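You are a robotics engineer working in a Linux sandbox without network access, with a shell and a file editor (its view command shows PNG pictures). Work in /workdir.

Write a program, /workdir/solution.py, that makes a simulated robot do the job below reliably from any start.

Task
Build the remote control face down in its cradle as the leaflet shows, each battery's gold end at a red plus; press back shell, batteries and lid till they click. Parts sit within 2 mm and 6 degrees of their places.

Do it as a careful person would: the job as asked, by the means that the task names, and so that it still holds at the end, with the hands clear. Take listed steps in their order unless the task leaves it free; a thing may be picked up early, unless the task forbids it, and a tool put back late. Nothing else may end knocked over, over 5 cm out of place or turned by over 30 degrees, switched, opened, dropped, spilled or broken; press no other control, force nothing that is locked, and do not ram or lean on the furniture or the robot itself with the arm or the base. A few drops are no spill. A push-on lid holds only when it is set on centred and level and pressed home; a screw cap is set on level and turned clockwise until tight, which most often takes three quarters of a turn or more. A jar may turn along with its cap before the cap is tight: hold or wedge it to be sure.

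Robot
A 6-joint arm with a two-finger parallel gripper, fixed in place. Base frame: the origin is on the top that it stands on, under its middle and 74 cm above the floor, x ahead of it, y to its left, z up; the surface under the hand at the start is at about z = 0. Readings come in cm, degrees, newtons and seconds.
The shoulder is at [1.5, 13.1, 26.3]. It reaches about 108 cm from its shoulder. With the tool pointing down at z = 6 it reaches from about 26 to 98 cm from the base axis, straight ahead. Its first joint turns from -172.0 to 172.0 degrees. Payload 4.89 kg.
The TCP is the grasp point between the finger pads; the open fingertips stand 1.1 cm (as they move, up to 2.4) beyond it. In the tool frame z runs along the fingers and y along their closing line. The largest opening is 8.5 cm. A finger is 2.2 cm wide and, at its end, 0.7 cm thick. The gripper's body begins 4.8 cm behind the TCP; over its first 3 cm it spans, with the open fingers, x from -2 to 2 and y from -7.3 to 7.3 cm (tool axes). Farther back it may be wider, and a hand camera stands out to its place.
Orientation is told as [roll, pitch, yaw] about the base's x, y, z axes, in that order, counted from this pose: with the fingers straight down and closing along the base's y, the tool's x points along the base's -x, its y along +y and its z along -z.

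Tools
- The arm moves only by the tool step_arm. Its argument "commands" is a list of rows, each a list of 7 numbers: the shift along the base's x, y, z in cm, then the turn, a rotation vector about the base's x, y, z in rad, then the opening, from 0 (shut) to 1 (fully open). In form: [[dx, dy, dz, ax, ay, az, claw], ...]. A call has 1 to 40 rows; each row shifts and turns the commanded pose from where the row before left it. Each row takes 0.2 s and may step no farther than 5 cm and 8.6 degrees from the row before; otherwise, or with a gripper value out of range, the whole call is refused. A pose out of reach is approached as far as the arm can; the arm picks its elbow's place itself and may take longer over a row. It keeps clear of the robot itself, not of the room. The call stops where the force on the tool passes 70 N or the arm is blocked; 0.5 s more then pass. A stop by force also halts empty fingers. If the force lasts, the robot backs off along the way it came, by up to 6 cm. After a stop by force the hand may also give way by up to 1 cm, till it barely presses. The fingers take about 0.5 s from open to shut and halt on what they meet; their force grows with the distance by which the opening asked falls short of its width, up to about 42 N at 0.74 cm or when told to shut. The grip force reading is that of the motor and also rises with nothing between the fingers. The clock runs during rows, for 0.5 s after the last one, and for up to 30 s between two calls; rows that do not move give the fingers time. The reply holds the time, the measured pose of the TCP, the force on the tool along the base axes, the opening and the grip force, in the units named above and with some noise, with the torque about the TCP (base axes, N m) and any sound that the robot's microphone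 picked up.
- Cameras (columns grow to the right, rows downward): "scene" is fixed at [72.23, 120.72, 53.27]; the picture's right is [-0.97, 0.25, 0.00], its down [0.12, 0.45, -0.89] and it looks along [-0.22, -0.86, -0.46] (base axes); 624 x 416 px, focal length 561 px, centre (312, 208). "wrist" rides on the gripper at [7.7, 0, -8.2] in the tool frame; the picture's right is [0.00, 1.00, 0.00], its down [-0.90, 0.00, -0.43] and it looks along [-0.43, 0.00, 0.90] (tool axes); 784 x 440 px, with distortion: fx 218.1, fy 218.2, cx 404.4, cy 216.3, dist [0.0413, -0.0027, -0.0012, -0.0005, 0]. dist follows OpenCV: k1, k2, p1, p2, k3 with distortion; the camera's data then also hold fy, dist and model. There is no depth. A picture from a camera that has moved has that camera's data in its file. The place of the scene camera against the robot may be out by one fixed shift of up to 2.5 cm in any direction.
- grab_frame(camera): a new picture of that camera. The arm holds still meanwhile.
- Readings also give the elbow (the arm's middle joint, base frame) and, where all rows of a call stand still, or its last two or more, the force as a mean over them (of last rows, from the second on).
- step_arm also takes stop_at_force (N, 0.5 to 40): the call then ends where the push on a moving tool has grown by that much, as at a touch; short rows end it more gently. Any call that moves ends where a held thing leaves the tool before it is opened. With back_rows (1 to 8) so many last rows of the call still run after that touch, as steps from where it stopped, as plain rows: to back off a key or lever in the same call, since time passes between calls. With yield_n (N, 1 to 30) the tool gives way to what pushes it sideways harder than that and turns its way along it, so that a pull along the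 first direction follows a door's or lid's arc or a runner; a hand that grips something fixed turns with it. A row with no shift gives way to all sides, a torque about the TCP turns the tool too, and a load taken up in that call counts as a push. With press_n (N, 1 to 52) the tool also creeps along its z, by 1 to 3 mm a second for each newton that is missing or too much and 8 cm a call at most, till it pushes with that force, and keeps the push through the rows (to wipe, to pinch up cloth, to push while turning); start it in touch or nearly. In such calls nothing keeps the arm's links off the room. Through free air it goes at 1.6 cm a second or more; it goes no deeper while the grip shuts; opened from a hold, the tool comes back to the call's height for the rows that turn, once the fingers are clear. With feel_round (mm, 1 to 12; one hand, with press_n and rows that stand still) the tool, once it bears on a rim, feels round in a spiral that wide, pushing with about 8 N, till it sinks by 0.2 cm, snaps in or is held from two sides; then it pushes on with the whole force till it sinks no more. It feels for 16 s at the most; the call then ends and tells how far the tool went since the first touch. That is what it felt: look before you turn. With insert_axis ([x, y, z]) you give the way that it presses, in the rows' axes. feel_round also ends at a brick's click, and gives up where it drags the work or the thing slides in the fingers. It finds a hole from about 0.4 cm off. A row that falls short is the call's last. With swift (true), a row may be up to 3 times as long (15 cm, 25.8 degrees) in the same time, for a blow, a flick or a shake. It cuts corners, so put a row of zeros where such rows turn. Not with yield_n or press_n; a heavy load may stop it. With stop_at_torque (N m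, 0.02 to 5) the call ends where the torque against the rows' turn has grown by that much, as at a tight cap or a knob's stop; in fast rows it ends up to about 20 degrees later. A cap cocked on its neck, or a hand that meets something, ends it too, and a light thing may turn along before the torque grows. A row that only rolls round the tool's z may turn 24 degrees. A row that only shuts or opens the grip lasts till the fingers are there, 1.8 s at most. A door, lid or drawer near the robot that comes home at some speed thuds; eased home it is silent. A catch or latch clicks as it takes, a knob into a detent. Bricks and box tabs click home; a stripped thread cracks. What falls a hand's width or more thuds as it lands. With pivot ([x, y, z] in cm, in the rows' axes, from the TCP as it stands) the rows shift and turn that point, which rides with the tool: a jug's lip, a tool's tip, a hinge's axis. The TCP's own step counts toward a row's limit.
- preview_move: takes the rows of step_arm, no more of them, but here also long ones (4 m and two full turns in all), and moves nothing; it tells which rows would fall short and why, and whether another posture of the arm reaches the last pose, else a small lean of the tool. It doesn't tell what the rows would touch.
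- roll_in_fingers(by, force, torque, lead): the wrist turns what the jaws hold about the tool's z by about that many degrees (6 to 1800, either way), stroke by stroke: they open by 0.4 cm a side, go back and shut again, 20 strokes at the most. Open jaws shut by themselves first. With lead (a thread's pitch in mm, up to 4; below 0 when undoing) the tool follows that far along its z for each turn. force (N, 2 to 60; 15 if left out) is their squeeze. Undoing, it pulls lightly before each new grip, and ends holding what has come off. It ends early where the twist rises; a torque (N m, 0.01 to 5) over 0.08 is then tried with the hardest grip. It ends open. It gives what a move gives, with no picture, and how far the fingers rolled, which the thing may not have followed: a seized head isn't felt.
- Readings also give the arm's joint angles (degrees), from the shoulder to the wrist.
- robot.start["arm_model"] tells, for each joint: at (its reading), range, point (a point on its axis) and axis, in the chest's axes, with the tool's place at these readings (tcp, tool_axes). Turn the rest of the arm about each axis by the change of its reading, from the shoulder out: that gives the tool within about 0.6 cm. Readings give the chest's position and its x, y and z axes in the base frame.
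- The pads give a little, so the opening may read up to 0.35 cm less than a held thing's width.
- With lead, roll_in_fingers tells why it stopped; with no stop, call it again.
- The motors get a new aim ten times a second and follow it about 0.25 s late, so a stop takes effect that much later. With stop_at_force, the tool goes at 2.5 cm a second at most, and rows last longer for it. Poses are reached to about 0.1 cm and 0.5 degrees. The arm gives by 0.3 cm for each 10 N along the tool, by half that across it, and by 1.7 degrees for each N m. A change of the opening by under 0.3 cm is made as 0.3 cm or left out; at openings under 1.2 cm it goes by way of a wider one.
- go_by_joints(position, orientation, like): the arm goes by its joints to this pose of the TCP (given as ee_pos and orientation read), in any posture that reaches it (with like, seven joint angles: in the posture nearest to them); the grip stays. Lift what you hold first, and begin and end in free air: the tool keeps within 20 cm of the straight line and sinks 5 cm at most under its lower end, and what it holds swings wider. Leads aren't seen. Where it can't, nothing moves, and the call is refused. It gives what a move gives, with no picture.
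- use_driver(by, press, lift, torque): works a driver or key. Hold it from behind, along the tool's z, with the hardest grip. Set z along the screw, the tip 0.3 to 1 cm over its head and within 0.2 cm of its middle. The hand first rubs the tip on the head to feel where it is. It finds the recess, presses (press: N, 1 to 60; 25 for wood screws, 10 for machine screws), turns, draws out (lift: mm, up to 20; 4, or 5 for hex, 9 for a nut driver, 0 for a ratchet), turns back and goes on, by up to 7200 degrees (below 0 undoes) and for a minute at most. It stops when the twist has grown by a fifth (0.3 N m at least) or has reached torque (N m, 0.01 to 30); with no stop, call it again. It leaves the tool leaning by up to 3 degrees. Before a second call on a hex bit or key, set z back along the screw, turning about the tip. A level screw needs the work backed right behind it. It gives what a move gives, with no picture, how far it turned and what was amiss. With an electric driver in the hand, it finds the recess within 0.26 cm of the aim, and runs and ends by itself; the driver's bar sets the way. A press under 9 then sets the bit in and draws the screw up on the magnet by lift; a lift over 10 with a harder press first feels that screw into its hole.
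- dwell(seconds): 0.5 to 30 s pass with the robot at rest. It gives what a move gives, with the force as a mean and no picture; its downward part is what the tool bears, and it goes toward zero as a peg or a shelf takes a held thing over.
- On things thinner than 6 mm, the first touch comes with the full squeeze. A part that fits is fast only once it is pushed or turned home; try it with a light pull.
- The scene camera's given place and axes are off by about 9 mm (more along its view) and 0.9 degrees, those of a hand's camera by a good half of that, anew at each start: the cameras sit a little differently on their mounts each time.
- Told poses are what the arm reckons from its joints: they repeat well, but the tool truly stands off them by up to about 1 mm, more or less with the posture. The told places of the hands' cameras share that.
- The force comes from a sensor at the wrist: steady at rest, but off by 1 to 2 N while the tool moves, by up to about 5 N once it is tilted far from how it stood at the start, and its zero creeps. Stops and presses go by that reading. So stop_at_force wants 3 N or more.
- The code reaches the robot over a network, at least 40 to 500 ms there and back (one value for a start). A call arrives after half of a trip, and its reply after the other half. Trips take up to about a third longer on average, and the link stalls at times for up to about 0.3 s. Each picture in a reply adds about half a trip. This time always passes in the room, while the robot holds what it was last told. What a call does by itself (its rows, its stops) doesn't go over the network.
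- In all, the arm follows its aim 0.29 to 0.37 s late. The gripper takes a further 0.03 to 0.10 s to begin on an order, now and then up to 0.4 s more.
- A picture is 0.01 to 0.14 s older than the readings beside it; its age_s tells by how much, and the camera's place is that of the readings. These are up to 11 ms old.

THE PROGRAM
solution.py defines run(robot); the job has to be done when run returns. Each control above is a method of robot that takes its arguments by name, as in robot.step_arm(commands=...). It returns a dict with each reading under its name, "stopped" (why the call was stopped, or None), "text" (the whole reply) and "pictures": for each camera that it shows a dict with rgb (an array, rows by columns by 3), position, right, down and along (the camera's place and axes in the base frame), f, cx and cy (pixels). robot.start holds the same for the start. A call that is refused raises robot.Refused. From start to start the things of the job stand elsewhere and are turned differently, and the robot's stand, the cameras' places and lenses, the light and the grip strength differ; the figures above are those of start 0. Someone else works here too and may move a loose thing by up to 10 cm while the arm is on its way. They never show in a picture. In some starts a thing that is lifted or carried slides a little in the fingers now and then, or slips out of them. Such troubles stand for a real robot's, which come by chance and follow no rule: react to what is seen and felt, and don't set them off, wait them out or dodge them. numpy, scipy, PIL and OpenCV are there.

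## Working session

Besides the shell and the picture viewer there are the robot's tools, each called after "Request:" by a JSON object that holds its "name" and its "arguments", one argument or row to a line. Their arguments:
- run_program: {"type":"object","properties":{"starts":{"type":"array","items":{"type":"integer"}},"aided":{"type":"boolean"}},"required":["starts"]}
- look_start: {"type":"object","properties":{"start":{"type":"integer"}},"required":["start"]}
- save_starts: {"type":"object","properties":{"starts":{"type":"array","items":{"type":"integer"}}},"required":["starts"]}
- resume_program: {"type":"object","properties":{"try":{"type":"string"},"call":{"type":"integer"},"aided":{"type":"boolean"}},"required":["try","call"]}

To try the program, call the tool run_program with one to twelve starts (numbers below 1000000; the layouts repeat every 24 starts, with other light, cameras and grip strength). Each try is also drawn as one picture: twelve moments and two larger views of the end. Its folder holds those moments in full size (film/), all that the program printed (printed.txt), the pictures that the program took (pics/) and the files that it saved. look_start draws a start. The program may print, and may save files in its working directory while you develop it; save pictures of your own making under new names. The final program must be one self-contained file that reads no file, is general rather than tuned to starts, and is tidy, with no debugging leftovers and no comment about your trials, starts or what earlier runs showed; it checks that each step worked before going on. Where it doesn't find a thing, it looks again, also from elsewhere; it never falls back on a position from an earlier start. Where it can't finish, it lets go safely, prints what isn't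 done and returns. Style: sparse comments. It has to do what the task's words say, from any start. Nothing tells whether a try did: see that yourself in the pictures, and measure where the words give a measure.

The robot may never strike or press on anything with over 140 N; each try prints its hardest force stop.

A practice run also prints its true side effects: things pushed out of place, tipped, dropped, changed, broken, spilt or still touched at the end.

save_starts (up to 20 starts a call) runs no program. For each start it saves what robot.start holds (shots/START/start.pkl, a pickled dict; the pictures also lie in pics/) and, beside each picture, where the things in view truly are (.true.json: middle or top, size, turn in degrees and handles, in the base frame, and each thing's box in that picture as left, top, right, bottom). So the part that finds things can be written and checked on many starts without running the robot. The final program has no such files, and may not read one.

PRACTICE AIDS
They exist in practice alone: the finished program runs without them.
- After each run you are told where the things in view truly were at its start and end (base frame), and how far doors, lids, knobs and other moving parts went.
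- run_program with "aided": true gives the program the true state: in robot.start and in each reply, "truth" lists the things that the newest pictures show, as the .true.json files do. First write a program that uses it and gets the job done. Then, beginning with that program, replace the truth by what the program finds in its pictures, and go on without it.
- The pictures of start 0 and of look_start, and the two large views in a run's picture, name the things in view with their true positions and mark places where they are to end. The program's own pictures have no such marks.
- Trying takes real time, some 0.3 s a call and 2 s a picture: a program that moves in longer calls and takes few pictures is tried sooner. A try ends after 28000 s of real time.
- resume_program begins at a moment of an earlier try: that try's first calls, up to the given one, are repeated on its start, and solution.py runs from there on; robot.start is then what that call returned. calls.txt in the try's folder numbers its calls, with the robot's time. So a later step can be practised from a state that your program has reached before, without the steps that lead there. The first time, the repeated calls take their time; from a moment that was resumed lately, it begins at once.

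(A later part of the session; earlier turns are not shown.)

```bash
cd /workdir; cat src/g_find.py src/h_station.py src/i_survey.py
```

```text
from f_world import *  # dev


# ---------------------------------------------------------------- finding shapes in pictures

# Log brightness, red - blue and green - magenta against the table top, then the spreads of brightness and of hue.
PAINTS = {
    'table': (0, 0, 0, 0.45, 0.06), 'wood': (0.15, 0.93, 0.05, 0.45, 0.1), 'slate': (-0.35, 0.15, 0.01, 0.4, 0.05),
    'white': (0.55, 0.31, 0, 0.35, 0.05), 'grey': (0.3, 0.2, 0, 0.3, 0.05), 'black': (-1.2, 0.28, 0, 0.5, 0.12),
    'navy': (-0.5, -0.29, 0.03, 0.4, 0.1), 'orange': (-0.1, 1.65, -0.05, 0.4, 0.2), 'green': (-0.55, 0, 0.66, 0.4, 0.14),
    'ruby': (-1.3, 0.95, -0.38, 0.5, 0.22), 'pink': (0.1, 0.85, -0.36, 0.3, 0.1), 'gold': (-0.3, 1.6, 0.4, 0.6, 0.22),
    'yellow': (0.35, 1.8, 0.55, 0.3, 0.22), 'red': (-0.1, 1.1, -0.38, 0.5, 0.25), 'steel': (0.2, 0.3, 0, 0.6, 0.07),
    'sage': (0.15, 0.31, 0.1, 0.35, 0.05)}
GROUNDS = ('table', 'wood', 'slate', 'white', 'black')
OPPONENT = np.float32([[1 / 3, 1 / 3, 1 / 3], [1, 0, -1], [-0.5, 1, -0.5]])


def tints(image):
    return cv2.transform(np.log(np.maximum(image, 0) + 6), OPPONENT)


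def table_tint(view):
    """The blue of the table top as this camera shows it."""
    t = tints(blur(view.rgb.astype(np.float32), 1.5))[:240:3, ::3].reshape(-1, 3)
    t = t[t[:, 0] > np.median(t[:, 0]) - 0.7]
    blue = np.percentile(t[:, 1], 6)
    for _ in range(4):
        tint = np.median(t[np.abs(t[:, 1] - blue) < 0.09], 0)
        blue = tint[1]
    return tint


def misfit(tint, paint):
    *mean, bright, hue = PAINTS[paint]
    d = (tint - np.float32(mean)) / np.float32([bright, hue, 0.7 * hue])
    return 3 * np.log1p(total(d * d) / 5) + np.float32(np.log(bright * hue * hue))


def edges(tint):
    """Edge directions as doubled-angle vectors, near unit length where the edge is clear."""
    tint = blur(tint * np.float32([1, 0.6, 0.6]), 0.8)
    gx, gy = (cv2.Sobel(tint, -1, *d, scale=0.125) for d in ((1, 0), (0, 1)))
    xx, yy = total(gx * gx), total(gy * gy)
    return np.dstack([xx - yy, 2 * total(gx * gy)]) / (xx + yy + 0.03 ** 2)[..., None]


class Plan:
    """A view redrawn from straight above, on a level grid round a point."""

    def __init__(self, view, spot, half, scale, known=()):
        self.spot, self.scale, self.n = spot, scale, int(half * scale)
        offset = view.lens[:3, 3] - spot
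        self.back = inv(pose(view.lens[:3, 3], np.diag([1.0, -1, -1])))
        self.f, self.centre = scale * offset[2], self.n + scale * offset[:2] * (1, -1)
        self.drift = -scale * offset[:2] * (1, -1) / offset[2]
        steps = np.arange(-self.n, self.n + 1) / scale
        self.points = spot + np.dstack([*np.meshgrid(steps, -steps), np.zeros((len(steps),) * 2)])
        detail = view.eye.f[0] / np.linalg.norm(offset) / scale
        image, self.valid = view.sample(*view.project(self.points), max(0.6, 0.45 * detail))
        self.tone, _ = render([(s, self.back @ T) for s, T in known], self.f, self.centre, self.valid.shape)
        self.known = np.array(['table'] + [p for s, _ in known for p in s.paints])
        self.valid &= view.clear_of_hand(self.points) & ~self.expects('print')
        self.tint = tints(image) - view.eye.table
        self.edges = edges(self.tint) * cv2.erode(self.valid.astype(np.uint8), np.ones((5, 5)))[..., None]
        self.grounds = {p: misfit(self.tint, p) for p in GROUNDS}
        if known:
            for p in set(self.known[np.unique(self.tone)]) - {'white', 'black', 'print'} | set(GROUNDS[:3]):
                self.grounds[p] = misfit(self.tint, p) + (3 if p in GROUNDS else 30) * ~self.expects(p)

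    def expects(self, paint):
        return cv2.dilate((self.known == paint)[self.tone].astype(np.uint8), np.ones((5, 5))) > 0

    def odds(self, paint):
        """From -1 to 1, how much more a pixel looks like the paint than like a background."""
        rival = np.min([m for p, m in self.grounds.items() if p != paint], 0)
        odds = np.tanh(0.4 * (rival - misfit(self.tint, paint))) * self.valid
        if paint == 'ruby':
            odds = np.maximum(odds, 0.7 * self.odds('white'))  # it glares
        return np.where(self.expects(paint), np.minimum(odds, 0), odds).astype(np.float32)

    def seek(self, shape):
        self.shape, self.paints = shape, sorted(set(shape.paints) - {'steel'})
        odds = [self.odds(p) for p in self.paints]
        self.cues = [*odds, np.maximum(odds[self.paints.index(shape.lead)], 0), *cv2.split(self.edges)]
        self.index = np.array([-1] + [self.paints.index(p) if p != 'steel' else -1 for p in shape.paints])
        return self

    def match(self, T, reach):
        """The shape's score for shifts from T of up to reach pixels."""
        shape, P = self.shape, self.back @ T
        q = apply(P, shape.corners)
        q = self.f * q[:, :2] / q[:, 2:] + self.centre
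        low = np.floor(q.min(0)).astype(int) - 5
        w, h = np.ceil(q.max(0)).astype(int) + 6 - low
        tone, near = render([(shape, P)], self.f, self.centre - low, (w, h))
        inside = tone > 0
        look = np.float32([(0, 0, 0)] + [PAINTS[p][:3] for p in shape.paints])
        look[shape.tones + 1, 0] += 0.35 * (shape.normal @ T[2, :3] - 1)
        tint = look[tone]
        tint[inside, 0] -= np.minimum(0.6 * (1 / near[inside] - 1 / near.max()), 0.3)
        outline = edges(tint)
        masks = [(self.index[tone] == i).astype(np.float32) for i in range(len(self.paints))]
        shares = [m.sum() ** 0.5 for m in masks]
        grown = cv2.dilate(inside.astype(np.float32), None)
        hull = cv2.fillConvexPoly(0 * grown, cv2.convexHull(cv2.findNonZero(grown)), 1)
        ring, holes = cv2.dilate(hull, np.ones((7, 7))) - hull, hull - grown
        stencil = [m / max(s * sum(shares), 1) for m, s in zip(masks, shares)] \
            + [-0.7 * ring / ring.sum() - 0.5 * holes / (holes.sum() + 0.03 * hull.sum())] \
            + list(cv2.split(outline / (outline ** 2).sum()))
        score = 0
        for cue, weights in zip(self.cues, stencil):
            window = cv2.warpAffine(cue, np.float32([[1, 0, reach - low[0]], [0, 1, reach - low[1]]]),
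                                    (w + 2 * reach, h + 2 * reach), flags=cv2.INTER_NEAREST)
            score = score + cv2.matchTemplate(window, weights, cv2.TM_CCORR)
        return score / 2


def spots(shape, views, height, size, scale, half, known=()):
    """Places where the views show a blot of the shape's leading paint, best first."""
    found = []
    for view in views:
        plan = Plan(view, np.r_[(view.lens[:3, 3] + 0.3 * half * view.lens[:3, 2])[:2], height], half, scale, known)
        odds = np.maximum(plan.odds(shape.lead), 0)
        blot = blur(odds, size * scale) - blur(odds + 0.3 * ~plan.valid.astype(bool), 2.2 * size * scale).astype(np.float32)
        peaks = (blot >= cv2.dilate(blot, np.ones((2 * int(1.5 * size * scale) + 1,) * 2))) & (blot > 0.02)
        found += zip(blot[peaks], plan.points[peaks])
    kept = []
    for _, p in sorted(found, key=lambda f: -f[0]):
        if all(np.linalg.norm(p - q) > 2 * size + 1 for q in kept):
            kept.append(p)
    return kept


def search(shape, turns, spot, views, reach, scale, rises=(0,), known=()):
    """For each orientation, the best pose near spot and its score; best first."""
    half = reach + np.linalg.norm(shape.high - shape.middle) + 2
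    plans = [Plan(view, spot, half, scale, known).seek(shape) for view in views]
    n, found = int(reach * scale), []
    shifts = np.round([[p.drift * dz for p in plans] for dz in rises]).astype(int)
    extra = int(np.abs(shifts).max())
    for R in turns:
        T = pose(spot - R @ shape.middle, R)
        maps = [p.match(T, n + extra) for p in plans]
        scores = np.array([sum(m[y:y + 2 * n + 1, x:x + 2 * n + 1] for m, (x, y) in zip(maps, row + extra))
                           for row in shifts]) / len(plans)
        k, i, j = np.unravel_index(scores.argmax(), scores.shape)
        found.append((scores.max(), pose(((j - n) / scale, (n - i) / scale, rises[k])) @ T))
    return sorted(found, key=lambda f: -f[0])


def spins(step, middle=0.0, span=360):
    return [turn('z', middle + a) for a in np.arange(-span / 2, span / 2, step) + step / 2]


def leaflet_feet(views, middle, yaw):
    """Poses of the leaflets near a place, told by the straight white edge that each stands on."""
    scale = 2
    plans = [Plan(view, np.r_[middle[:2], 0], 90, scale) for view in views]
    seen = [p.valid * (np.hypot(*(p.points - v.lens[:3, 3]).T[:2]).T < 1.3 * v.lens[2, 3]) for p, v in zip(plans, views)]
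    blue = sum(s * np.clip(p.tint[..., 1] / 0.12 - 1, -1, 1) for p, s in zip(plans, seen)) / np.maximum(sum(seen), 1)
    white = sum(s * p.odds('white') for p, s in zip(plans, seen)) / np.maximum(sum(seen), 1)
    steps = np.arange(-26 * scale, 26 * scale + 1) / scale
    grid = np.stack(np.meshgrid(steps, -steps), -1)
    angles, scores = yaw + np.arange(-30, 31, 2), []
    for angle in angles:
        x, y = (grid @ turn('z', angle)[:2, :2]).transpose(2, 0, 1)
        sheet, before = (np.abs(x) < 21) & (y > 0) & (y < 1.6), (np.abs(x) < 21) & (y < 0) & (y > -1.6)
        beside = (np.abs(np.abs(x) - 23) < 2) & (y > 0) & (y < 1.6)
        scores.append(cv2.filter2D(white, -1, 0.4 * (sheet / sheet.sum() - before / before.sum()))
                      - cv2.filter2D(blue, -1, 0.2 * beside / beside.sum()))
    scores, points, found = np.array(scores), plans[0].points, []
    scores[:, (points - middle) @ turn('z', yaw)[:, 1] < 6] = 0
    while scores.max() > 0.45 and len(found) < 4:
        k, i, j = np.unravel_index(scores.argmax(), scores.shape)
        found.append(flat(*points[i, j], angles[k]))
        scores[:, np.linalg.norm(points - points[i, j], axis=2) < 38] = 0
    return found
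from g_find import *  # dev


# ---------------------------------------------------------------- the station

class Station(Mover):
    """Finds the fixed things, and sets the camera right against them."""

    def __init__(self, robot):
        super().__init__(robot)
        self.cradle, self.trays, self.survey = None, [], []

    @property
    def fixtures(self):
        return [(CRADLE, self.cradle), *zip(TRAYS, self.trays)]

    def find_trays(self):
        self.move(raised(self.aim, 42 - self.aim[2, 3]))
        views, seen = [], []
        for bearing in (20, -25, 0, 55, -60):
            self.travel(downward(*turn('z', bearing) @ (52, 0, 42), bearing - 90, 8))
            views.append(self.look())
            if self.eye.table is None:
                self.eye.table = table_tint(views[0])
            for spot in spots(TRAYS[1], views[-1:], 0.8, 6, 1.5, 60)[:4]:
                seen.append(search(TRAYS[1], spins(3, 0, 180), spot, views[-1:], 5, 2.5)[0])
            pairs = [(a + b, A, B) for a, A in seen for b, B in seen
                     if min(a, b) > 0.45 and 26 < gap(A, B)[0] < 46 and np.hypot(*B[:2, 3]) < 95
                     and np.hypot(*A[:2, 3]) < np.hypot(*B[:2, 3])]
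            if len(views) < 2 or not pairs:
                continue
            pair = max(pairs, key=lambda p: p[0])[1:]
            for A, B in (pair, pair[::-1]):
                x, y, _ = A[:3, 3] - B[:3, 3]
                yaw = np.degrees(np.arctan2(y, x))
                self.cradle = flat(*(A[:2, 3] + B[:2, 3]) / 2, 0, yaw)
                self.trays = [flat(*T[:2, 3], 0, yaw + wrap(2 * (yaw_of(T) - yaw)) / 2) for T in (A, B)]
                self.leaflets = leaflet_feet(views, self.cradle[:3, 3], yaw)
                if any((np.abs((inv(self.cradle) @ L)[:2, 3] - (0, 18)) < (24, 11)).all() for L in self.leaflets):
                    return views
        raise Trouble('the parts boards and the leaflet are not to be seen')

    def find_station(self):
        overviews = self.find_trays()
        middle, yaw = apply(self.cradle, (0, 0, 1.2)), yaw_of(self.cradle)
        self.home = apply(self.cradle, (0, -10, 32))
        views = [self.look_at(middle, yaw + 90, 3, 0, 24)]
        score, self.cradle = search(CRADLE, spins(2, yaw, 30), middle, views, 4, 5)[0]
        if score < 0.15:
            raise Trouble('the cradle is not to be seen')
        self.trays = [search(s, spins(1, yaw_of(T), 10), apply(T, s.middle), views, 2, 4)[0][1]
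                      for s, T in zip(TRAYS, self.trays)]
        middle, yaw = apply(self.cradle, (0, 0, 1.2)), yaw_of(self.cradle)
        views += [self.look_at(middle, yaw + spin, back, 0, height)
                  for spin, back, height in ((0, 1, 16), (0, 10, 12), (180, 10, 12), (180, 1, 16))]
        self.cradle, *self.trays = calibrate(self.eye, self.fixtures, views, zooms=(0.2, 0.4, 0.8))
        self.close_views = views
        self.survey = [views[0]] + self.look_round()
        self.leaflets = leaflet_feet(overviews + self.survey, middle, yaw)

    def look_round(self):
        return [self.look_at(apply(self.cradle, (x, y, 0)), yaw_of(self.cradle) + 90, 3, 0, 26)
                for x, y in ((-26, 8), (-26, -16), (0, -18), (0, 10), (24, 8), (24, -16))]
from h_station import *  # dev


# ---------------------------------------------------------------- finding the parts

class Part:
    """A loose part. girth: size of its blot of colour; height: of its middle, mostly; tips: how it may lie tilted;
    stand: the board and the place on it that are meant for it."""

    def __init__(self, name, shape, girth, height, twofold=False, tips=(), stand=None):
        self.name, self.shape, self.girth, self.height, self.twofold = name, shape, girth, height, twofold
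        self.tips, self.stand = [turn('xy', t) for t in tips], stand
        self.radius = np.linalg.norm(shape.high - shape.middle)
        self.pose, self.score, self.doubt, self.seated = None, 0.0, 1.5, False
        self.sightings, self.views, self.misses = [], [], []

    @property
    def middle(self):
        return apply(self.pose, self.shape.middle)

    def missed(self, T):
        """How often the tool has failed at about this pose."""
        return sum(far < 0.7 and angle < 25 for far, angle in (gap(T, P) for P in self.misses))

    def turns(self, rests=()):
        step = np.clip(28 / self.radius, 3, 15)
        return spins(step, 0, 180 if self.twofold else 360) + [S @ R for R in rests for S in spins(step)]


def all_parts():
    rolls = [(0, a) for a in (90, 180, 30, 60, 120, 150)]
    pitches = [(a, 0) for a in (90, 30, 60, 135)]
    tilts = [(0, 180), (12, 0), (-12, 0), (0, 15), (0, -15), (0, 30), (0, -30)]
    return {p.name: p for p in (
        Part('filter', FILTER, 2.5, 0.8, True),
        Part('circuit board', BOARD, 2.0, 2.0, tips=tilts, stand=(0, -5.14, 3.0)),
        Part('battery lid', LID, 1.3, 1.7, tips=tilts, stand=(0, 5.0, 5.74)),
        Part('front shell', FRONT, 2.5, 1.2, tips=tilts[1:]),
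        Part('back shell', BACK, 2.5, 0.8, tips=tilts[1:]),
        Part('display', DISPLAY, 1.3, 1.7, tips=tilts, stand=(1, -5.16, -2.05)),
        Part('display frame', FRAME, 1.7, 1.7, True, tilts, stand=(1, -5.16, 5.44)),
        Part('key mat', MAT, 1.8, 0.7, tips=tilts),
        Part('rocker', ROCKER, 0.8, 0.7, True, rolls + [(20, 0)]),
        Part('power key', POWER, 0.6, 0.7, True, rolls + pitches + [(30, 30), (30, -30)]),
        Part('infrared window', WINDOW, 0.6, 0.8, True, pitches + [(180, 0), (0, 25)]),
        *(Part(f'{n} battery', BATTERY, 0.45, 0.9, tips=[(a, 0) for a in (-35, -18, 18, 35)]) for n in ('first', 'second')))}


def best_views(views, point, radius, count):
    """The views that show a place most clearly."""
    points = point + np.c_[np.vstack([disc(radius, n=6), (0, 0)]), np.zeros(7)]

    def merit(view):
        u, v = view.project(points)
        h, w = view.rgb.shape[:2]
        shown = np.mean((u > 3) & (u < w - 4) & (v > 3) & (v < h - 4) & view.clear_of_hand(points))
        offset = view.lens[:3, 3] - point
        return shown ** 3 * offset[2] / (offset @ offset)

    ranked = sorted(views, key=merit, reverse=True)[:count]
    return [v for v in ranked if merit(v) > 0.4 * merit(ranked[0])]


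def sight(part, views, cradle, hints, known):
    """Scores and rough poses for a part from views far off, best first."""
    places = [(p, 0) for p in spots(part.shape, views, part.height, part.girth, 4, 32, known)
              if (np.abs(apply(inv(cradle), p)[:2] - (-3, -8)) < (50, 34)).all()][:6]
    found = []
    for spot, bonus in places + [(hint, 0.15) for hint in hints]:
        shown = best_views(views, spot, part.radius, 3)
        if shown:
            turns = part.turns(part.tips[:1] if part.radius < 2.5 else ())
            score, T = search(part.shape, turns, spot, shown, 1.2 + 0.7 * part.radius,
                              np.clip(30 / part.radius, 4, 8), np.arange(0.3, 2.4, 0.45) - spot[2], known)[0]
            found.append((score + bonus, T))
    return sorted(found, key=lambda f: -f[0])


def likeness(shape, T, views, known):
    """How well the views bear a pose out: about 0 for nothing there, 0.4 to 0.9 for the real thing."""
    middle, half = apply(T, shape.middle), np.linalg.norm(shape.high - shape.middle) + 1.5
    return np.mean([Plan(v, middle, half, 12, known).seek(shape).match(T, 0)[0, 0] for v in views])


def unexplained(shape, poses, views, others):
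    """For each of some rival poses, how much of the pictures it leaves unexplained."""
    points = np.vstack([apply(T, shape.corners) for T in poses])
    rests = np.zeros(len(poses))
    for view in views:
        patch = Patch(view, points, 2 if np.ptp(points, axis=0).max() < 8 else 1, 6)
        for i, T in enumerate(poses):
            rest = patch.image - blur(patch.colours(patch.draw([(shape, T), *others])[0]), patch.sigma)
            rests[i] += np.log1p(total(rest * rest)[patch.inner] / 60).mean()
    return rests / len(views)


def around(bodies, spot, radius):
    return [(s, T) for s, T in bodies
            if np.linalg.norm(apply(T, s.middle) - spot) < radius + np.linalg.norm(s.high - s.middle)]


def spun(shape, T, degrees):
    """The pose turned about the shape's own middle."""
    return T @ pose(shape.middle) @ flat(0, 0, 0, degrees) @ pose(-shape.middle)


def pin_down(part, spot, views, known, reach=1.5):
    """Score and exact pose of a part that lies near a spot, from close views."""
    shape, small = part.shape, part.radius < 3.1
    found = [T for _, T in search(shape, part.turns(part.tips), spot, views, reach, np.clip(36 / part.radius, 4, 12),
                                  np.arange(-0.9, 1.3, 0.3), known)]
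    level = next(T for T in found if tilt_of(T) < 1)
    rough = [level, spun(shape, level, 90)] if small else [level]
    for T in found:
        if len(rough) < (6 if small else 3) and all(gap(spun(shape, T, a), Q)[1] > (28 if small else 10) for Q in rough
                                                    for a in ((0, 180) if part.twofold else (0,))):
            rough.append(T)
    others = around(known, apply(level, shape.middle), part.radius + 2)
    zooms = (0.3, 0.6, 1) if part.radius > 5 else (0.6, 1.2, 2)
    poses = [refine(shape, T, views, others, zooms) for T in rough]
    relief = Relief([b for b in others if b[0] in (CRADLE, *TRAYS)], apply(level, shape.middle))
    sunk = [np.percentile(relief.under(q, 0) - q[:, 2], 90) for q in (apply(T, shape.points()) for T in poses)]
    scores = np.array([likeness(shape, T, views, known) - 0.07 * (tilt_of(T) > 150) for T in poses])
    scores -= np.clip(np.array(sunk) - 0.3, 0, 0.3)
    rests = unexplained(shape, poses, views, others)
    best = np.argmax(scores - 3 * rests / rests.min())
    part.rivals = list(zip(scores, rests, poses))  # dev
    return scores[best], poses[best]


def outward(T, views, others):
    """The window's tabs sit nearer to its outer face: its pose with that face the right way round, and how clearly."""
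    poses = [refine(WINDOW, spun(WINDOW, T, a), views, others, (2, 3)) for a in (0, 180)]
    rests = unexplained(WINDOW, poses, views, others)
    return poses[rests.argmin()], rests.max() / rests.min() - 1
```

```bash
cd /workdir; cat src/j_grips.py src/k_plan.py
```

```text
from i_survey import *  # dev


# ---------------------------------------------------------------- ways to take a part

@cache
def finger_points(shut, wide):
    """Points on what the fingers sweep between two openings, in the tool's axes."""
    tip = tip_of(shut)
    x, y = np.meshgrid(np.linspace(-0.98, 0.98, 11), np.linspace(shut / 2 + 0.1, wide / 2 + 0.58, 9))
    points = [np.c_[x.ravel(), y.ravel(), np.full(x.size, tip)]]
    for back in (0.15, 0.4, 0.8, 1.3, 2, 2.9, 3.8, 5, 6.2):
        half, outer = np.interp(back, (0, 3.8, 6.2), (1.1, 1.1, 1.9)), np.interp(back, (0, 3.8, 6.2), (0.68, 1.3, 3.1))
        x, y = np.meshgrid(np.linspace(-half, half, 7), np.linspace(shut / 2, wide / 2 + outer, 4))
        points.append(np.c_[x.ravel(), y.ravel(), np.full(x.size, tip - back)])
    points = np.vstack(points)
    return np.vstack([points, points * (1, -1, 1)])


class Grip:
    """The tool's pose in a part's axes. ground: the height of the tips over the ground, where that is to be felt first;
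    rough: good only for moving the part, which may turn as it is squeezed."""

    def __init__(self, T, width, cost, ground=None, rough=False):
        self.pose, self.width, self.cost, self.ground, self.rough = T, width, cost, ground, rough


def grip_at(point, yaw, width, depth, lean=0.0, cost=0.0, ground=None):
    """A grip that closes along the part's y turned by yaw, with the tips depth beyond the point."""
    corner = HALF_TIP * np.sign(lean) * (ground is not None)
    return Grip(downward(*point, yaw, lean) @ pose((corner, 0, depth - tip_of(width))), width, cost, ground)


def both(yaw):
    return yaw, yaw + 180


def shell_grips(width, z, depth):
    return [grip_at((0, y, z), yaw, width, depth - less, lean, abs(y) / 3 + abs(lean) / 15 + 3 * less)
            for y in (0, -1.2, 1.2, -2.4, 2.4, -3.4, 3.4) for yaw in both(90) for less in (0, 0.2)
            for lean in (0, -8, 8, -16, 16, 25, 35)]


def plate_grips(width, below):
    return [grip_at((0, 0, 0), yaw, width, below) for yaw in both(0)] \
        + [grip_at((0, 0, 0), yaw, width, 0, cost=3, ground=0) for yaw in both(0)]


def key_grips(length, inward):
    return [grip_at((0.45 * inward, 0, FLANGE), yaw, length, FLANGE - 0.07, ground=0.07) for yaw in both(0)]


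# The grips by which each part can be built in. The rounded tips hold only from about 0.3 below an edge.
FITTING_GRIPS = {
    FRONT: shell_grips(5.46, 0.5, 0.25),
    FRAME: plate_grips(4.0, 0.12),
    DISPLAY: plate_grips(3.48, 0.21),
    ROCKER: key_grips(3.7, 1),
    POWER: key_grips(1.7, -1),
    MAT: key_grips(5.6, 0),
    WINDOW: [grip_at((0, 0, 1.15), yaw, 0.78, 0.55) for yaw in both(0)],
    BOARD: [grip_at((0, -0.39, 1.06), yaw, 1.18, 0.62, 0, cost) for yaw, cost in ((90, 0), (0, 1), (180, 1), (270, 2))],
    BACK: shell_grips(5.48, 1.0, 0.4),
    BATTERY: [grip_at((0, y, 0), yaw, 1.02, 0.35, cost=abs(y)) for y in (0, -0.6, 0.6, -1.2, 1.2) for yaw in both(90)],
    LID: [grip_at((0, y, 0), yaw, 3.08, 0.28, cost=abs(y)) for y in (0, -0.6, 0.6) for yaw in both(90)]
    + [grip_at((0, 0, 0), yaw, 3.08, 0, lean, 6 - lean / 20, 0) for yaw in both(90) for lean in (50, 40)]}


def pinch(shape, P, relief, tips):
    """The rough grip on a shape at P with the middle of the fingertips over a pose, as deep as they can go; or None."""
    body = apply(P, shape.points(0.1))

    def between(T, half=HALF_TIP):
        q = apply(inv(T), body)
        return q[(np.abs(q[:, 0]) < half) & (q[:, 2] < -0.13)]

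    def tool(T, q):
        return T @ pose((0, (q[:, 1].min() + q[:, 1].max()) / 2, -tip_of(min(np.ptp(q[:, 1]), FULL))))

    tips = raised(tips, body[:, 2].min() - tips[2, 3] + HALF_TIP * abs(tips[2, 0]))
    q = between(tips)
    if not len(q) or np.ptp(q[:, 1]) > FULL - 1:
        return None
    width = round(np.ptp(q[:, 1]), 1)
    free = relief.clearance(apply(tool(tips, q), finger_points(width, width + 0.5))) - 0.02
    tips = raised(tips, -min(free, 0.5))
    q = between(tips)
    if not len(q) or not 0.3 < np.ptp(q[:, 1]) < FULL - 1 or q[:, 2].min() < -5:
        return None
    width, pads = np.ptp(q[:, 1]), [q[k * q[:, 1] > (k * q[:, 1]).max() - 0.04][:, ::2] for k in SIDES]
    low, high = np.maximum(*(p.min(0) for p in pads)), np.minimum(*(p.max(0) for p in pads))
    askew, spread = np.linalg.norm(np.maximum(low - high, 0)) / width, np.linalg.norm(np.maximum(high - low, 0))
    depth, wedge = -low[1], np.ptp(between(tips, HALF_TIP + 0.3)[:, 1]) - width
    lever = np.linalg.norm(apply(inv(tips) @ P, shape.middle)[::2] - (low + high) / 2)
    if askew > 0.4 or depth < 0.19 or wedge > 0.2:
        return None
    cost = 12 * askew + 15 * wedge + 0.8 / (spread + 0.25) + 0.3 / (depth - 0.1) + lever / 3 + 8 * abs(tips[2, 1])
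    return Grip(inv(P) @ tool(tips, q), round(width, 2), cost, 0.02 if free < 0.5 else None, True)


def pinches(shape, P, relief):
    """Rough grips, cheapest first. A slight roll of the hand lengthens its reach."""
    middle, body = apply(P, shape.middle), apply(P, shape.a)
    axes = [np.degrees(np.arctan2(y, x)) for x, y, z in P[:3, :3].T if abs(z) < 0.99]
    square, grips = {round(a + k) % 360 for a in axes for k in range(0, 360, 90)}, []
    for yaw in square | set(range(0, 360, 20)):
        along = turn('z', yaw)[:, 0]
        ends = np.sort((body - middle) @ along)[[0, -1]]
        for x in np.linspace(ends[0] - 0.3, ends[1] + 0.3, 9):
            grips += [pinch(shape, P, relief, downward(*middle + x * along, yaw, lean))
                      for lean in (-45, -30, -15, 0, 15, 30, 45, 58)]
            grips += [pinch(shape, P, relief, downward(*middle + x * along, yaw) @ pose(R=turn('x', roll)))
                      for roll in (-9, -5, 5, 9) if yaw in square]
    return sorted(filter(None, grips), key=lambda grip: grip.cost)
from j_grips import *  # dev


# ---------------------------------------------------------------- finding parts and planning how to take them

LEVEL = (1, 1, 1e-4, 1e-4, 1e-4, 1)


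def zooms_for(part):
    return (1, 2) if part.radius < 5 else (0.6, 1.2)


def upright(shape, T):
    """A battery's pose with its own z as far up as it goes."""
    if shape is not BATTERY:
        return T
    x = unit(np.cross(T[:3, 1], UP))
    return pose(T[:3, 3], np.c_[x, T[:3, 1], np.cross(x, T[:3, 1])])


def is_level(T, within=0.5):
    return abs(tilt_of(T) - 90) > 90 - within


def levelled(part, views, others):
    """The part's pose; what lies nearly level is taken to lie level."""
    T = upright(part.shape, part.pose)
    if not is_level(T, 1.2 if part.radius > 5 else 5.5):
        return T
    R = Rotation.align_vectors([UP * np.sign(T[2, 2])], [T[:3, 2]])[0].as_matrix() @ T[:3, :3]
    T = pose(apply(T, part.shape.middle) - R @ part.shape.middle, R)
    return refine(part.shape, T, views, others, zooms_for(part)[1:], (1, 1, 1, 1e-4, 1e-4, 1))


class Planner(Station):
    def __init__(self, robot):
        super().__init__(robot)
        self.parts, self.held, self.hold = all_parts(), None, None

    def scene(self, *without):
        parts = [p for p in self.parts.values() if p.pose is not None and p not in without and p is not self.held]
        return [*self.fixtures, *zip(STANDS, self.trays), *((LEAFLET, T) for T in self.leaflets),
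                *((p.shape, p.pose) for p in parts)]

    def near(self, part):
        return around(self.scene(part), part.middle, part.radius + 2)

    def take_stock(self):
        """Rough places of the loose parts. The shells look alike and may lie on each other, so both orders are tried."""
        def spot(part):
            part.pose = None
            found = sight(part, self.survey, self.cradle, hints[part], self.scene())
            part.sightings = [f for f in found if f[0] > 0.1]
            score, part.pose = part.sightings[0] if part.sightings else (0.0, None)
            return score

        loose, hints, scores = [p for p in self.parts.values() if not p.seated], {}, {}
        for part in loose:
            hints[part] = [part.middle] if part.pose is not None else \
                [apply(self.trays[part.stand[0]], (*part.stand[1:], part.height))] if part.stand else []
            part.pose = None
        front, back = self.parts['front shell'], self.parts['back shell']
        for part in loose:
            scores[part] = spot(part)
            if part is back and front in loose:
                first = [(p.sightings, p.pose) for p in (front, back)]
                front.pose = None
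                if spot(back) + spot(front) < scores[front] + scores[back]:
                    (front.sightings, front.pose), (back.sightings, back.pose) = first
        log('stock', [(p.name[:9], p.sightings[0][0] if p.sightings else None) for p in loose])  # dev

    def inspect(self, part, spot):
        """Score, pose and views of the part, looked for closely round a spot; what lies oddly is viewed from all sides."""
        known = self.scene(part, *[self.parts['back shell']] * (part.shape is FRONT))
        height, views = 15 if part.radius > 5 else 12.5, []
        for stances in (((90, 2.5, -5.5), (90, 9, 0), (90, 2.5, 5.5)), ((180, 9, 0), (270, 7, 0), (0, 9, 0))):
            for yaw, back, side in stances:
                with suppress(Trouble):
                    views.append(self.look_at(spot, yaw_of(self.cradle) + yaw, back, side, height))
            if not views:
                raise Trouble('no place to look from')
            score, T = pin_down(part, spot, views, known, 8 if part.radius > 7 else part.doubt)
            log('inspect', part.name, score, T)  # dev
            snap(views[1], [(part.shape, T)])  # dev
            if score < 0.15 or tilt_of(upright(part.shape, T)) < 20 and not part.misses:
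                break
        return score, T, views

    def search_near(self, part, spot):
        """The likeliest places for the part within a hand's width of a spot."""
        spot, places = np.r_[spot[:2], 1.2], []
        with suppress(Trouble):
            views = [self.look_at(spot, yaw_of(self.cradle) + 90, 3, side, 19) for side in (-6, 6)]
            for score, T in search(part.shape, part.turns(part.tips[:2]), spot, views, 12, np.clip(30 / part.radius, 4, 8),
                                   np.arange(-1, 2.2, 0.4), self.scene(part)):
                place = apply(T, part.shape.middle)
                if score > 0.2 and all(np.linalg.norm(place - p) > 2 for p in places):
                    places.append(place)
                    log('!near', score, T)  # dev
        return places[:2]

    def places(self, part):
        """Where to look for a part, from ever wider searches."""
        if part.pose is not None:
            yield part.middle
            yield from self.search_near(part, part.middle)
        self.survey = self.look_round()
        self.take_stock()
        yield from (apply(T, part.shape.middle) for _, T in part.sightings[:3])
        for y in (0, -19):
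            for x in (0, -19, 19, -36):
                yield from self.search_near(part, apply(self.cradle, (x, y, 0)))

    def find(self, part, places, least=0.3):
        """Looks closely at one place after another till the part is seen well; tells whether it was seen at all.
        The farther from where it last was, and from the work, the better it has to be seen."""
        self.opening, best, last = FULL, (least, None), part.middle if part.score else None
        for k, place in enumerate(places):
            with suppress(Trouble):
                found = self.inspect(part, place)
                far = 0 if last is None else np.interp(np.linalg.norm(place - last), (4, 25), (0, 0.15))
                outside = np.interp(abs(apply(inv(self.cradle), place)[0] + 6), (38, 46), (0, 0.15))
                best = max(best, (found[0] - far - outside, found), key=lambda b: b[0])
            if best[0] > max(0.42 - 0.06 * k, 0.27):
                break
        if best[1]:
            part.score, part.pose, part.views = best[1]
            part.pose, part.doubt = levelled(part, part.views, self.near(part)), 1.5
        return bool(best[1])

    def locate(self, part):
        if not self.find(part, self.places(part), 0.2):
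            raise Trouble(f'the {part.name} is not to be found')

    def ground(self, part, half=14, scale=10):
        """The relief round a part, lowered where the part is seen a little too deep in it."""
        relief = Relief(self.scene(part), part.middle, half, scale)
        lowest = apply(part.pose, part.shape.points())[:, 2].min()
        floor = 0.8 if lowest > 0.5 and relief.under(part.middle, 0) > 0.7 else 0.0
        relief.heights -= np.clip(floor - lowest, 0, 0.28)
        return relief

    def awkward(self, T, width):
        room = min(self.room(P, width) for P in (T, backed(T, 4), raised(T, 4)))
        return np.inf if room < 0.5 else 1 / room + abs(self.posture(T)[1]) / 300

    def approach(self, T, width, relief):
        """The opening with which to come to a grip, and a cost that tells how tight it is."""
        for cost, (spare, margin) in enumerate(((1.0, 0.3), (0.7, 0.2), (0.5, 0.1))):
            if relief.clearance(apply(T, finger_points(width, width + spare)), margin) > -0.04:
                balls = hand_balls(width + spare)[6:]
                if relief.clearance(apply(T, balls[:, :3]) - np.outer(balls[:, 3], UP), 1.5) > -0.3:
                    return width + spare, cost + self.awkward(T, width + spare)
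        return width, np.inf

    def choose(self, part, seat, twofold):
        """The best grip that takes the part as it lies and can bring it to its seat, or None."""
        relief, best = self.ground(part), (np.inf, None)
        for grip in FITTING_GRIPS[part.shape]:
            for spin in (0, 180) if twofold else (0,):
                T = spun(part.shape, part.pose, spin) @ grip.pose
                if grip.cost >= best[0] or T[2, 2] > -0.4 or part.missed(T) > 2:
                    continue
                wide, cost = self.approach(T, grip.width, relief)
                cost += grip.cost + self.awkward(seat @ grip.pose, wide) + 2 * part.missed(T)
                if cost < best[0]:
                    best = cost, (grip, spin, wide)
        return best[1]

    def neighbours(self, part, margin):
        """The loose parts within margin of a part; without a margin, those that lie on it."""
        own = Relief([(part.shape, part.pose)], part.middle)

        def meets(other):
            points = apply(other.pose, other.shape.points())
            under = own.under(points, margin)
            return ((under > 0.05) & (points[:, 2] > under + 0.2 - 9 * margin)).any()

        return [p for p in self.parts.values()
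                if p.pose is not None and p.shape is not FILTER and not p.seated and p is not part and meets(p)]

    def parking(self, part):
        """A free spot on the table, well within reach."""
        bodies = [(inv(T), s) for s, T in self.scene(part) if s is not LEAFLET]

        def merit(p):
            free = min(np.linalg.norm(q - np.clip(q, s.low, s.high)) for q, s in ((apply(B, p), s) for B, s in bodies))
            return min(free - part.radius, 8) - 0.2 * abs(np.linalg.norm((p - self.shoulder)[:2]) - 56) \
                - 0.05 * np.linalg.norm(p - part.middle)

        return max(apply(self.cradle, [(x, y, 0) for x in range(-28, 30, 3) for y in range(-28, -12, 3)]), key=merit)

    def choose_shift(self, part):
        """A grip for a part that lies badly, and the tool's pose for setting it down as upright as can be."""
        spot = self.parking(part)
        here, there = self.ground(part), Relief(self.scene(part), spot, 24, 5)
        outward = np.degrees(np.arctan2(spot[1], spot[0]))
        best = np.inf, None
        for grip in pinches(part.shape, part.pose, here) + FITTING_GRIPS[part.shape]:
            T = part.pose @ grip.pose
            if T[2, 2] > -0.5 or grip.cost > best[0] or part.missed(T):
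                continue
            wide, cost = self.approach(T, grip.width, here)
            cost += grip.cost + 3 * (1 + T[2, 2])
            hold = inv(grip.pose)
            for lean in range(-45, 65, 5) if cost < best[0] else ():
                tilt = tilt_of(upright(part.shape, downward(0, 0, 0, 0, lean) @ hold))
                price = cost + np.interp(tilt, (0, 25, 35, 72, 100, 180), (0, 1.5, 6, 9, 20, 40)) + abs(lean) / 60
                for yaw in outward + np.array([90, -90, 0, 180]) if price < best[0] else ():
                    P = downward(0, 0, 0, yaw, lean)
                    P[:3, 3] = spot - apply(P @ hold, part.shape.middle)
                    P = raised(P, 0.05 - apply(P @ hold, part.shape.a)[:, 2].min())
                    drop = max(0.05 - there.clearance(apply(P, finger_points(grip.width, grip.width + 0.7))), 0)
                    P = raised(P, drop)
                    full = price + 2 * drop + self.awkward(P, wide)
                    if full < best[0]:
                        best = full, (grip, wide, P)
        log('shift', best[0], best[1] and (part.pose @ best[1][0].pose, best[1][2], best[1][2] @ inv(best[1][0].pose)))  # dev
        return best[1]

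    def ways_out(self, part, relief):
        """Straight ways along which the part can slide onto bare table, each with a cost, cheapest first."""
        body, ways = apply(part.pose, part.shape.points()), []
        sunk = max(-relief.clearance(body, 0), 0)
        for heading in disc(1, n=24):
            steps = np.outer(np.arange(0, 16.1, 0.5), np.r_[heading, 0])
            under = relief.under(body + steps[:, None], 0)
            covered = (under > 0.3).mean(1)
            climbs = np.maximum.accumulate(covered - np.minimum.accumulate(covered))
            bumps = np.maximum.accumulate((under - body[:, 2]).max(1))
            for k in range(4, len(steps), 2):
                end = part.middle + steps[k]
                x, y, _ = apply(inv(self.cradle), end)
                tight = sum(relief.under(body + steps[k], margin).max() > 0.3 for margin in (0.4, 1.0, 1.6, 2.2))
                if bumps[k] < sunk + 0.15 and covered[k] == 0 and abs(x + 7) < 37 and y > -29:
                    reach = max(abs(np.linalg.norm((end - self.shoulder)[:2]) - 62) - 24, 0)
                    ways.append((k / 10 + 20 * climbs[k] + 1.2 * tight + reach, steps[k]))
        return sorted(ways, key=lambda way: way[0])

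    def choose_drag(self, part):
        """The pose in which the shut fingertips meet the part, and the way to draw it to where it can be gripped."""
        relief, own = self.ground(part, 28, 5), Relief([(part.shape, part.pose)], part.middle)
        own.heights[own.heights == 0] = -9
        tips, best = finger_points(0, 0), (np.inf, None)
        for price, way in self.ways_out(part, relief)[:40]:
            for lean in (0, -12, 12, -24, 24, 36):
                for yaw in range(0, 360, 30) if price + abs(lean) / 12 < best[0] else ():
                    T = downward(0, 0, 0, yaw, lean)
                    T[:3, 3] = part.middle - apply(T, (-HALF_TIP * np.sign(lean), 0, tip_of(0)))
                    T = raised(T, -own.clearance(apply(T, tips), 0))
                    sink = max(apply(T, tips)[:, 2].min() - part.shape.middle[2], 0)
                    path = [pose(t * way - t * sink * UP) @ T for t in np.linspace(0, 1, 6)]
                    if min(relief.clearance(apply(P, tips), 0.2) for P in path) > 0.05:
                        cost = price + abs(lean) / 12 + self.awkward(T, 0) + self.awkward(path[-1], 0) + part.missed(T)
                        best = min(best, (cost, (T, way)), key=lambda b: b[0])
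        log('drag', best[0], best[1])  # dev
        return best[1]
```

```bash
cd /workdir; cat src/k_hands.py
```

```text
from k_plan import *  # dev


# ---------------------------------------------------------------- taking and moving parts

class Hands(Planner):
    def follow(self, poses, rest=1, **options):
        arrived = super().follow(poses, rest, **options)
        if self.held and 'left the tool' in str(self.reply['stopped']):
            stop = np.argmin([sum(gap(T, self.tool) * np.array([1, 0.1])) for T in poses])
            self.lose(poses[max(stop - 2, 0)])
        return arrived

    def fallen(self, part, P, doubt):
        """Notes that a part has come down from a pose, and is to be looked for within doubt of there."""
        middle = apply(P, part.shape.middle)
        ground = Relief(self.scene(part), middle, 2).under(middle, 1.0)
        part.pose, part.doubt = raised(P, ground + 0.3 - middle[2]), doubt

    def lose(self, T):
        part, self.held, self.load = self.held, None, np.zeros((0, 4))
        log('lost', T @ self.hold)  # dev
        self.fallen(part, T @ self.hold, 5.0)
        raise Trouble(f'the {part.name} has slipped out')

    def carry(self, goal):
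        """Takes the load to a pose, low over what lies on the way."""
        path = [self.aim] + self.line(self.aim, goal, 2.0)
        relief = self.landscape(path[len(path) // 2][:3, 3], len(path) + 20)
        lacks = np.array([0.9 - self.lowest(T, relief) for T in path])
        steps = np.abs(np.subtract.outer(*[np.arange(len(path))] * 2))
        rises = np.maximum(lacks - np.maximum(steps - 2, 0), 0).max(1)
        stops = [raised(T, rise) for T, rise in zip(path, rises)] + [goal]
        room = min(2.0, self.room(self.aim) - 0.05, self.room(goal) - 0.05)
        if not (min(map(self.room, stops)) > room and self.move(*stops, pace=2.5)):
            log('!travel', room, min(map(self.room, stops)))  # dev
            self.travel(goal)

    def rise_to(self, height):
        self.move(raised(self.aim, max(height - self.lowest(self.aim), 0.5)), pace=1.5)

    def settle(self, goal, within=0.025, tries=12):
        """Goes to a pose as exactly as it can: each axis sticks by up to 0.1, anew after each excursion."""
        self.move(goal, pace=1.0, rest=2)
        for k in range(tries):
            off = goal[:3, 3] - self.tool[:3, 3]
            wrong = np.abs(off) > np.array([1, 1, 2]) * within * (1 + k / tries)
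            if not wrong.any():
                break
            target = pose(np.where(wrong, goal[:3, 3], self.aim[:3, 3]), goal[:3, :3])
            away = wrong * (np.abs(off) < 0.07) * np.r_[np.sign(off[:2]), 1] * (0.13 + 0.025 * (k % 4))
            self.follow([pose(away) @ target] * 2 * int(away.any()) + [target])

    def creep(self, goal, force, pace=0.15):
        """Goes on by the way that is left to a pose, till the force grows; tells whether it got there."""
        way = goal[:3, 3] - self.tool[:3, 3]
        n = int(np.linalg.norm(way) / pace) + 1
        return self.follow([pose(way * k / n) @ self.aim for k in range(1, n + 1)], stop_at_force=force)

    def level_with(self, goal):
        for k in range(5):
            off = goal[2, 3] - self.tool[2, 3]
            if abs(off) < 0.035:
                break
            target = raised(self.aim, off)
            self.follow([raised(target, 0.14 + 0.03 * k)] * 2 + [target])

    def come_down(self, T, opening=0.0):
        """Lowers the tool to a pose till it meets something; gives how much higher than the pose that is."""
        self.opening = opening
        self.travel(raised(T, 3))
        self.move(raised(T, 0.9), pace=1.5, rest=2)
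        self.creep(raised(T, -0.5), 3, 0.12)
        log('touch', self.tool[2, 3] - T[2, 3])  # dev
        return self.tool[2, 3] - T[2, 3]

    def back_off(self):
        self.move(raised(self.aim, 3.5), pace=1.5)
        self.aim = self.tool

    def look_over(self, over, offsets):
        """Views with the tool turned as it is to work, so that the arm's own errors drop out."""
        relief = self.landscape(over[:3, 3])
        stops = [raised(over @ pose((x, y, 0)), 0.8 * bool(x or y)) for x, y in offsets]
        stops = [T for T in stops if self.room(T) > 0.5] or [over]
        rise = max(0, *(0.7 - self.lowest(T, relief) for T in self.through(stops[0], *stops, pace=1.0)))
        self.travel(raised(stops[0], rise))
        views = [self.look()]
        for T in stops[1:]:
            self.move(raised(T, rise))
            views.append(self.look())
        return views

    def reach_for(self, part, grip, wide):
        """Brings the open fingers round the part, after a last look at it."""
        over, level = backed(part.pose @ grip.pose, 3.2), is_level(part.pose)
        self.opening = wide
        part.misses.append(part.pose @ grip.pose)
        views = self.look_over(over, ((0, 4), (0, -4), (-3, 0), (0, 0)))
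        P = refine(part.shape, part.pose, views + part.views * (not level), self.near(part), zooms_for(part),
                   LEVEL if level else (1, 1, 1, 1, 1, 1))
        score = likeness(part.shape, P, views[-2:], self.scene(part))
        log('take', part.name, score, P, *gap(P, part.pose))  # dev
        if score < 0.4 * part.score or gap(P, part.pose)[0] > 0.4:
            raise Trouble(f'the {part.name} has moved')
        part.pose = upright(part.shape, P)
        goal = part.pose @ grip.pose
        self.settle(backed(goal, 1.0), 0.05, 3)
        if grip.ground is not None and (level or grip.rough):
            tips = tip_height(goal, grip.width) - grip.ground
            touched = not self.creep(backed(goal, (tip_height(goal, wide) - tips + 0.3) / goal[2, 2]), 3, 0.12)
            rise = tip_height(self.tool, self.width) - tips
            log('ground', rise)  # dev
            if touched and abs(rise) < 0.25:
                part.pose, goal = raised(part.pose, rise), raised(goal, rise)
        else:
            self.creep(goal, 6, 0.25)
        if self.tool[2, 3] > goal[2, 3] + 0.25:
            raise Trouble(f'the fingers do not get round the {part.name}')
        self.level_with(goal)
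        log('at grip', (inv(goal) @ self.tool)[:3, 3], self.reply['stopped'])  # dev
        if DEBUG: snap(self.look(), [(part.shape, part.pose)])  # dev

    def take(self, part, grip, wide):
        """Grips the part and lifts it."""
        self.reach_for(part, grip, wide)
        for opening in np.arange(grip.width - 0.27, 0, -0.35)[:4 if grip.rough else 1]:
            self.grip(opening)
            log('gripped', self.width, grip.width, self.reply['grip_force'], self.reply['ft_force'])  # dev
            if self.reply['grip_force'] > 2.5:
                break
        if self.reply['grip_force'] < 2.5 or not grip.rough and abs(self.width - grip.width) > 0.17:
            self.grip(wide)
            self.move(backed(self.aim, 1.5), pace=1.0)
            raise Trouble(f'the {part.name} is not held')
        self.held, self.hold, self.origin = part, inv(self.tool) @ part.pose, self.tool
        self.hold[1, 3] -= (self.hold @ grip.pose)[1, 3]
        self.load = np.c_[apply(self.hold, part.shape.points(2.0)), np.zeros(len(part.shape.points(2.0)))]
        self.move(raised(self.aim, 1.0), pace=0.5, rest=0)
        self.rise_to(2.1)
        part.misses.pop()

    def check_hold(self, others=()):
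        """Sees whether the part still sits in the fingers as it was taken, and measures it anew where it has slid."""
        part, view = self.held, self.look()
        if self.reply['grip_force'] < 1.5:
            self.lose(self.tool)
        axes, zooms = np.abs(self.hold[:3, :3].T), zooms_for(part)
        taken = view.tool @ self.hold
        P = refine(part.shape, taken, [view], others, zooms, np.r_[axes @ (0.15, 0.1, 1e-4), axes @ (1e-4, 1e-4, 0.05)])
        shift = (inv(view.tool) @ P - self.hold)[:3, 3]
        log('hold', likeness(part.shape, P, [view], []), twist_of(inv(view.tool) @ P @ inv(self.hold))[3:] * 57.3, shift, self.width, self.reply['grip_force'])  # dev
        snap(view, [(part.shape, P)])  # dev
        if abs(shift[0]) > 0.13:
            P = refine(part.shape, taken @ pose(self.hold[2, :3] * shift[0]), [view], others, zooms,
                       np.r_[axes @ (0.01, 1e-4, 1), axes @ (1e-4, 0.2, 1e-4)])
            log('!SLID', likeness(part.shape, P, [view], []), twist_of(inv(view.tool) @ P @ inv(self.hold))[3:] * 57.3, (inv(view.tool) @ P - self.hold)[:3, 3])  # dev
            snap(view, [(part.shape, P)])  # dev
            self.hold = inv(view.tool) @ P
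            if gap(P, taken)[1] > 6:
                raise Trouble(f'the {part.name} has turned in the fingers')
        elif part.shape is BOARD and gap(P, taken)[1] > 0.7:  # it can swivel about its round buzzer
            self.hold = inv(view.tool) @ P

    def let_go(self):
        part, width = self.held, self.width
        part.pose, self.held = self.tool @ self.hold, None
        if part.shape is not LID:  # a narrow gap guides the others, but a thin plate rattles in it
            self.grip(self.opening + 0.34)
        self.grip(width + 0.5)
        self.load = np.zeros((0, 4))
        self.move(backed(self.aim, 0.8), pace=0.4, rest=0)
        self.move(backed(self.aim, 2.7), pace=2)

    def set_down(self, goal):
        self.carry(raised(goal, 2.2))
        self.move(raised(goal, 0.9), pace=1.5)
        self.creep(goal, 4)
        self.let_go()

    def put_back(self):
        """Returns the held part to where it was taken, however it now hangs."""
        part = self.held
        bottoms = [apply(T, part.shape.a)[:, 2].min() for T in (part.pose, self.origin @ self.hold)]
        self.set_down(raised(self.origin, max(bottoms[0] - bottoms[1], 0)))
        part.doubt = 4.0

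    def drag(self, part, T, way):
        """Draws the part along under a light press of the fingertips."""
        part.misses.append(T)
        self.come_down(T)
        self.follow([self.aim] * 3 + self.line(self.aim, pose(way) @ self.aim, 0.3), press_n=4, insert_axis=[0, 0, -1])
        log('dragged', self.tool[:3, 3] - T[:3, 3], self.reply['stopped'], self.reply['ft_force'])  # dev
        part.pose = pose(np.r_[(self.tool - T)[:2, 3], 0]) @ part.pose
        self.aim = self.tool
        self.back_off()

    def shift(self, part):
        """Moves a part to a free spot, as upright as can be; tells whether there was a way to."""
        plan = self.choose_shift(part)
        if plan:
            self.take(part, *plan[:2])
            self.set_down(plan[2])
            self.fallen(part, part.pose, 4.0)
            self.rise_to(HIGH)
        return bool(plan)

    def clear_round(self, part, margin):
        """Moves a loose part that is in the way of another; tells whether there was one."""
        return any(self.find(other, [other.middle]) and other in self.neighbours(part, margin)
                   and not self.neighbours(other, 0) and self.shift(other) for other in self.neighbours(part, margin))

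    def free(self, part):
        """Brings a part that cannot be taken as it lies to where it can."""
        if len(part.misses) % 4 < 3 and self.shift(part) or self.clear_round(part, 1.5):
            return
        drag = self.choose_drag(part)
        if drag:
            self.drag(part, *drag)
        elif not self.shift(part):
            raise Trouble(f'there is no way to grip the {part.name}')
```

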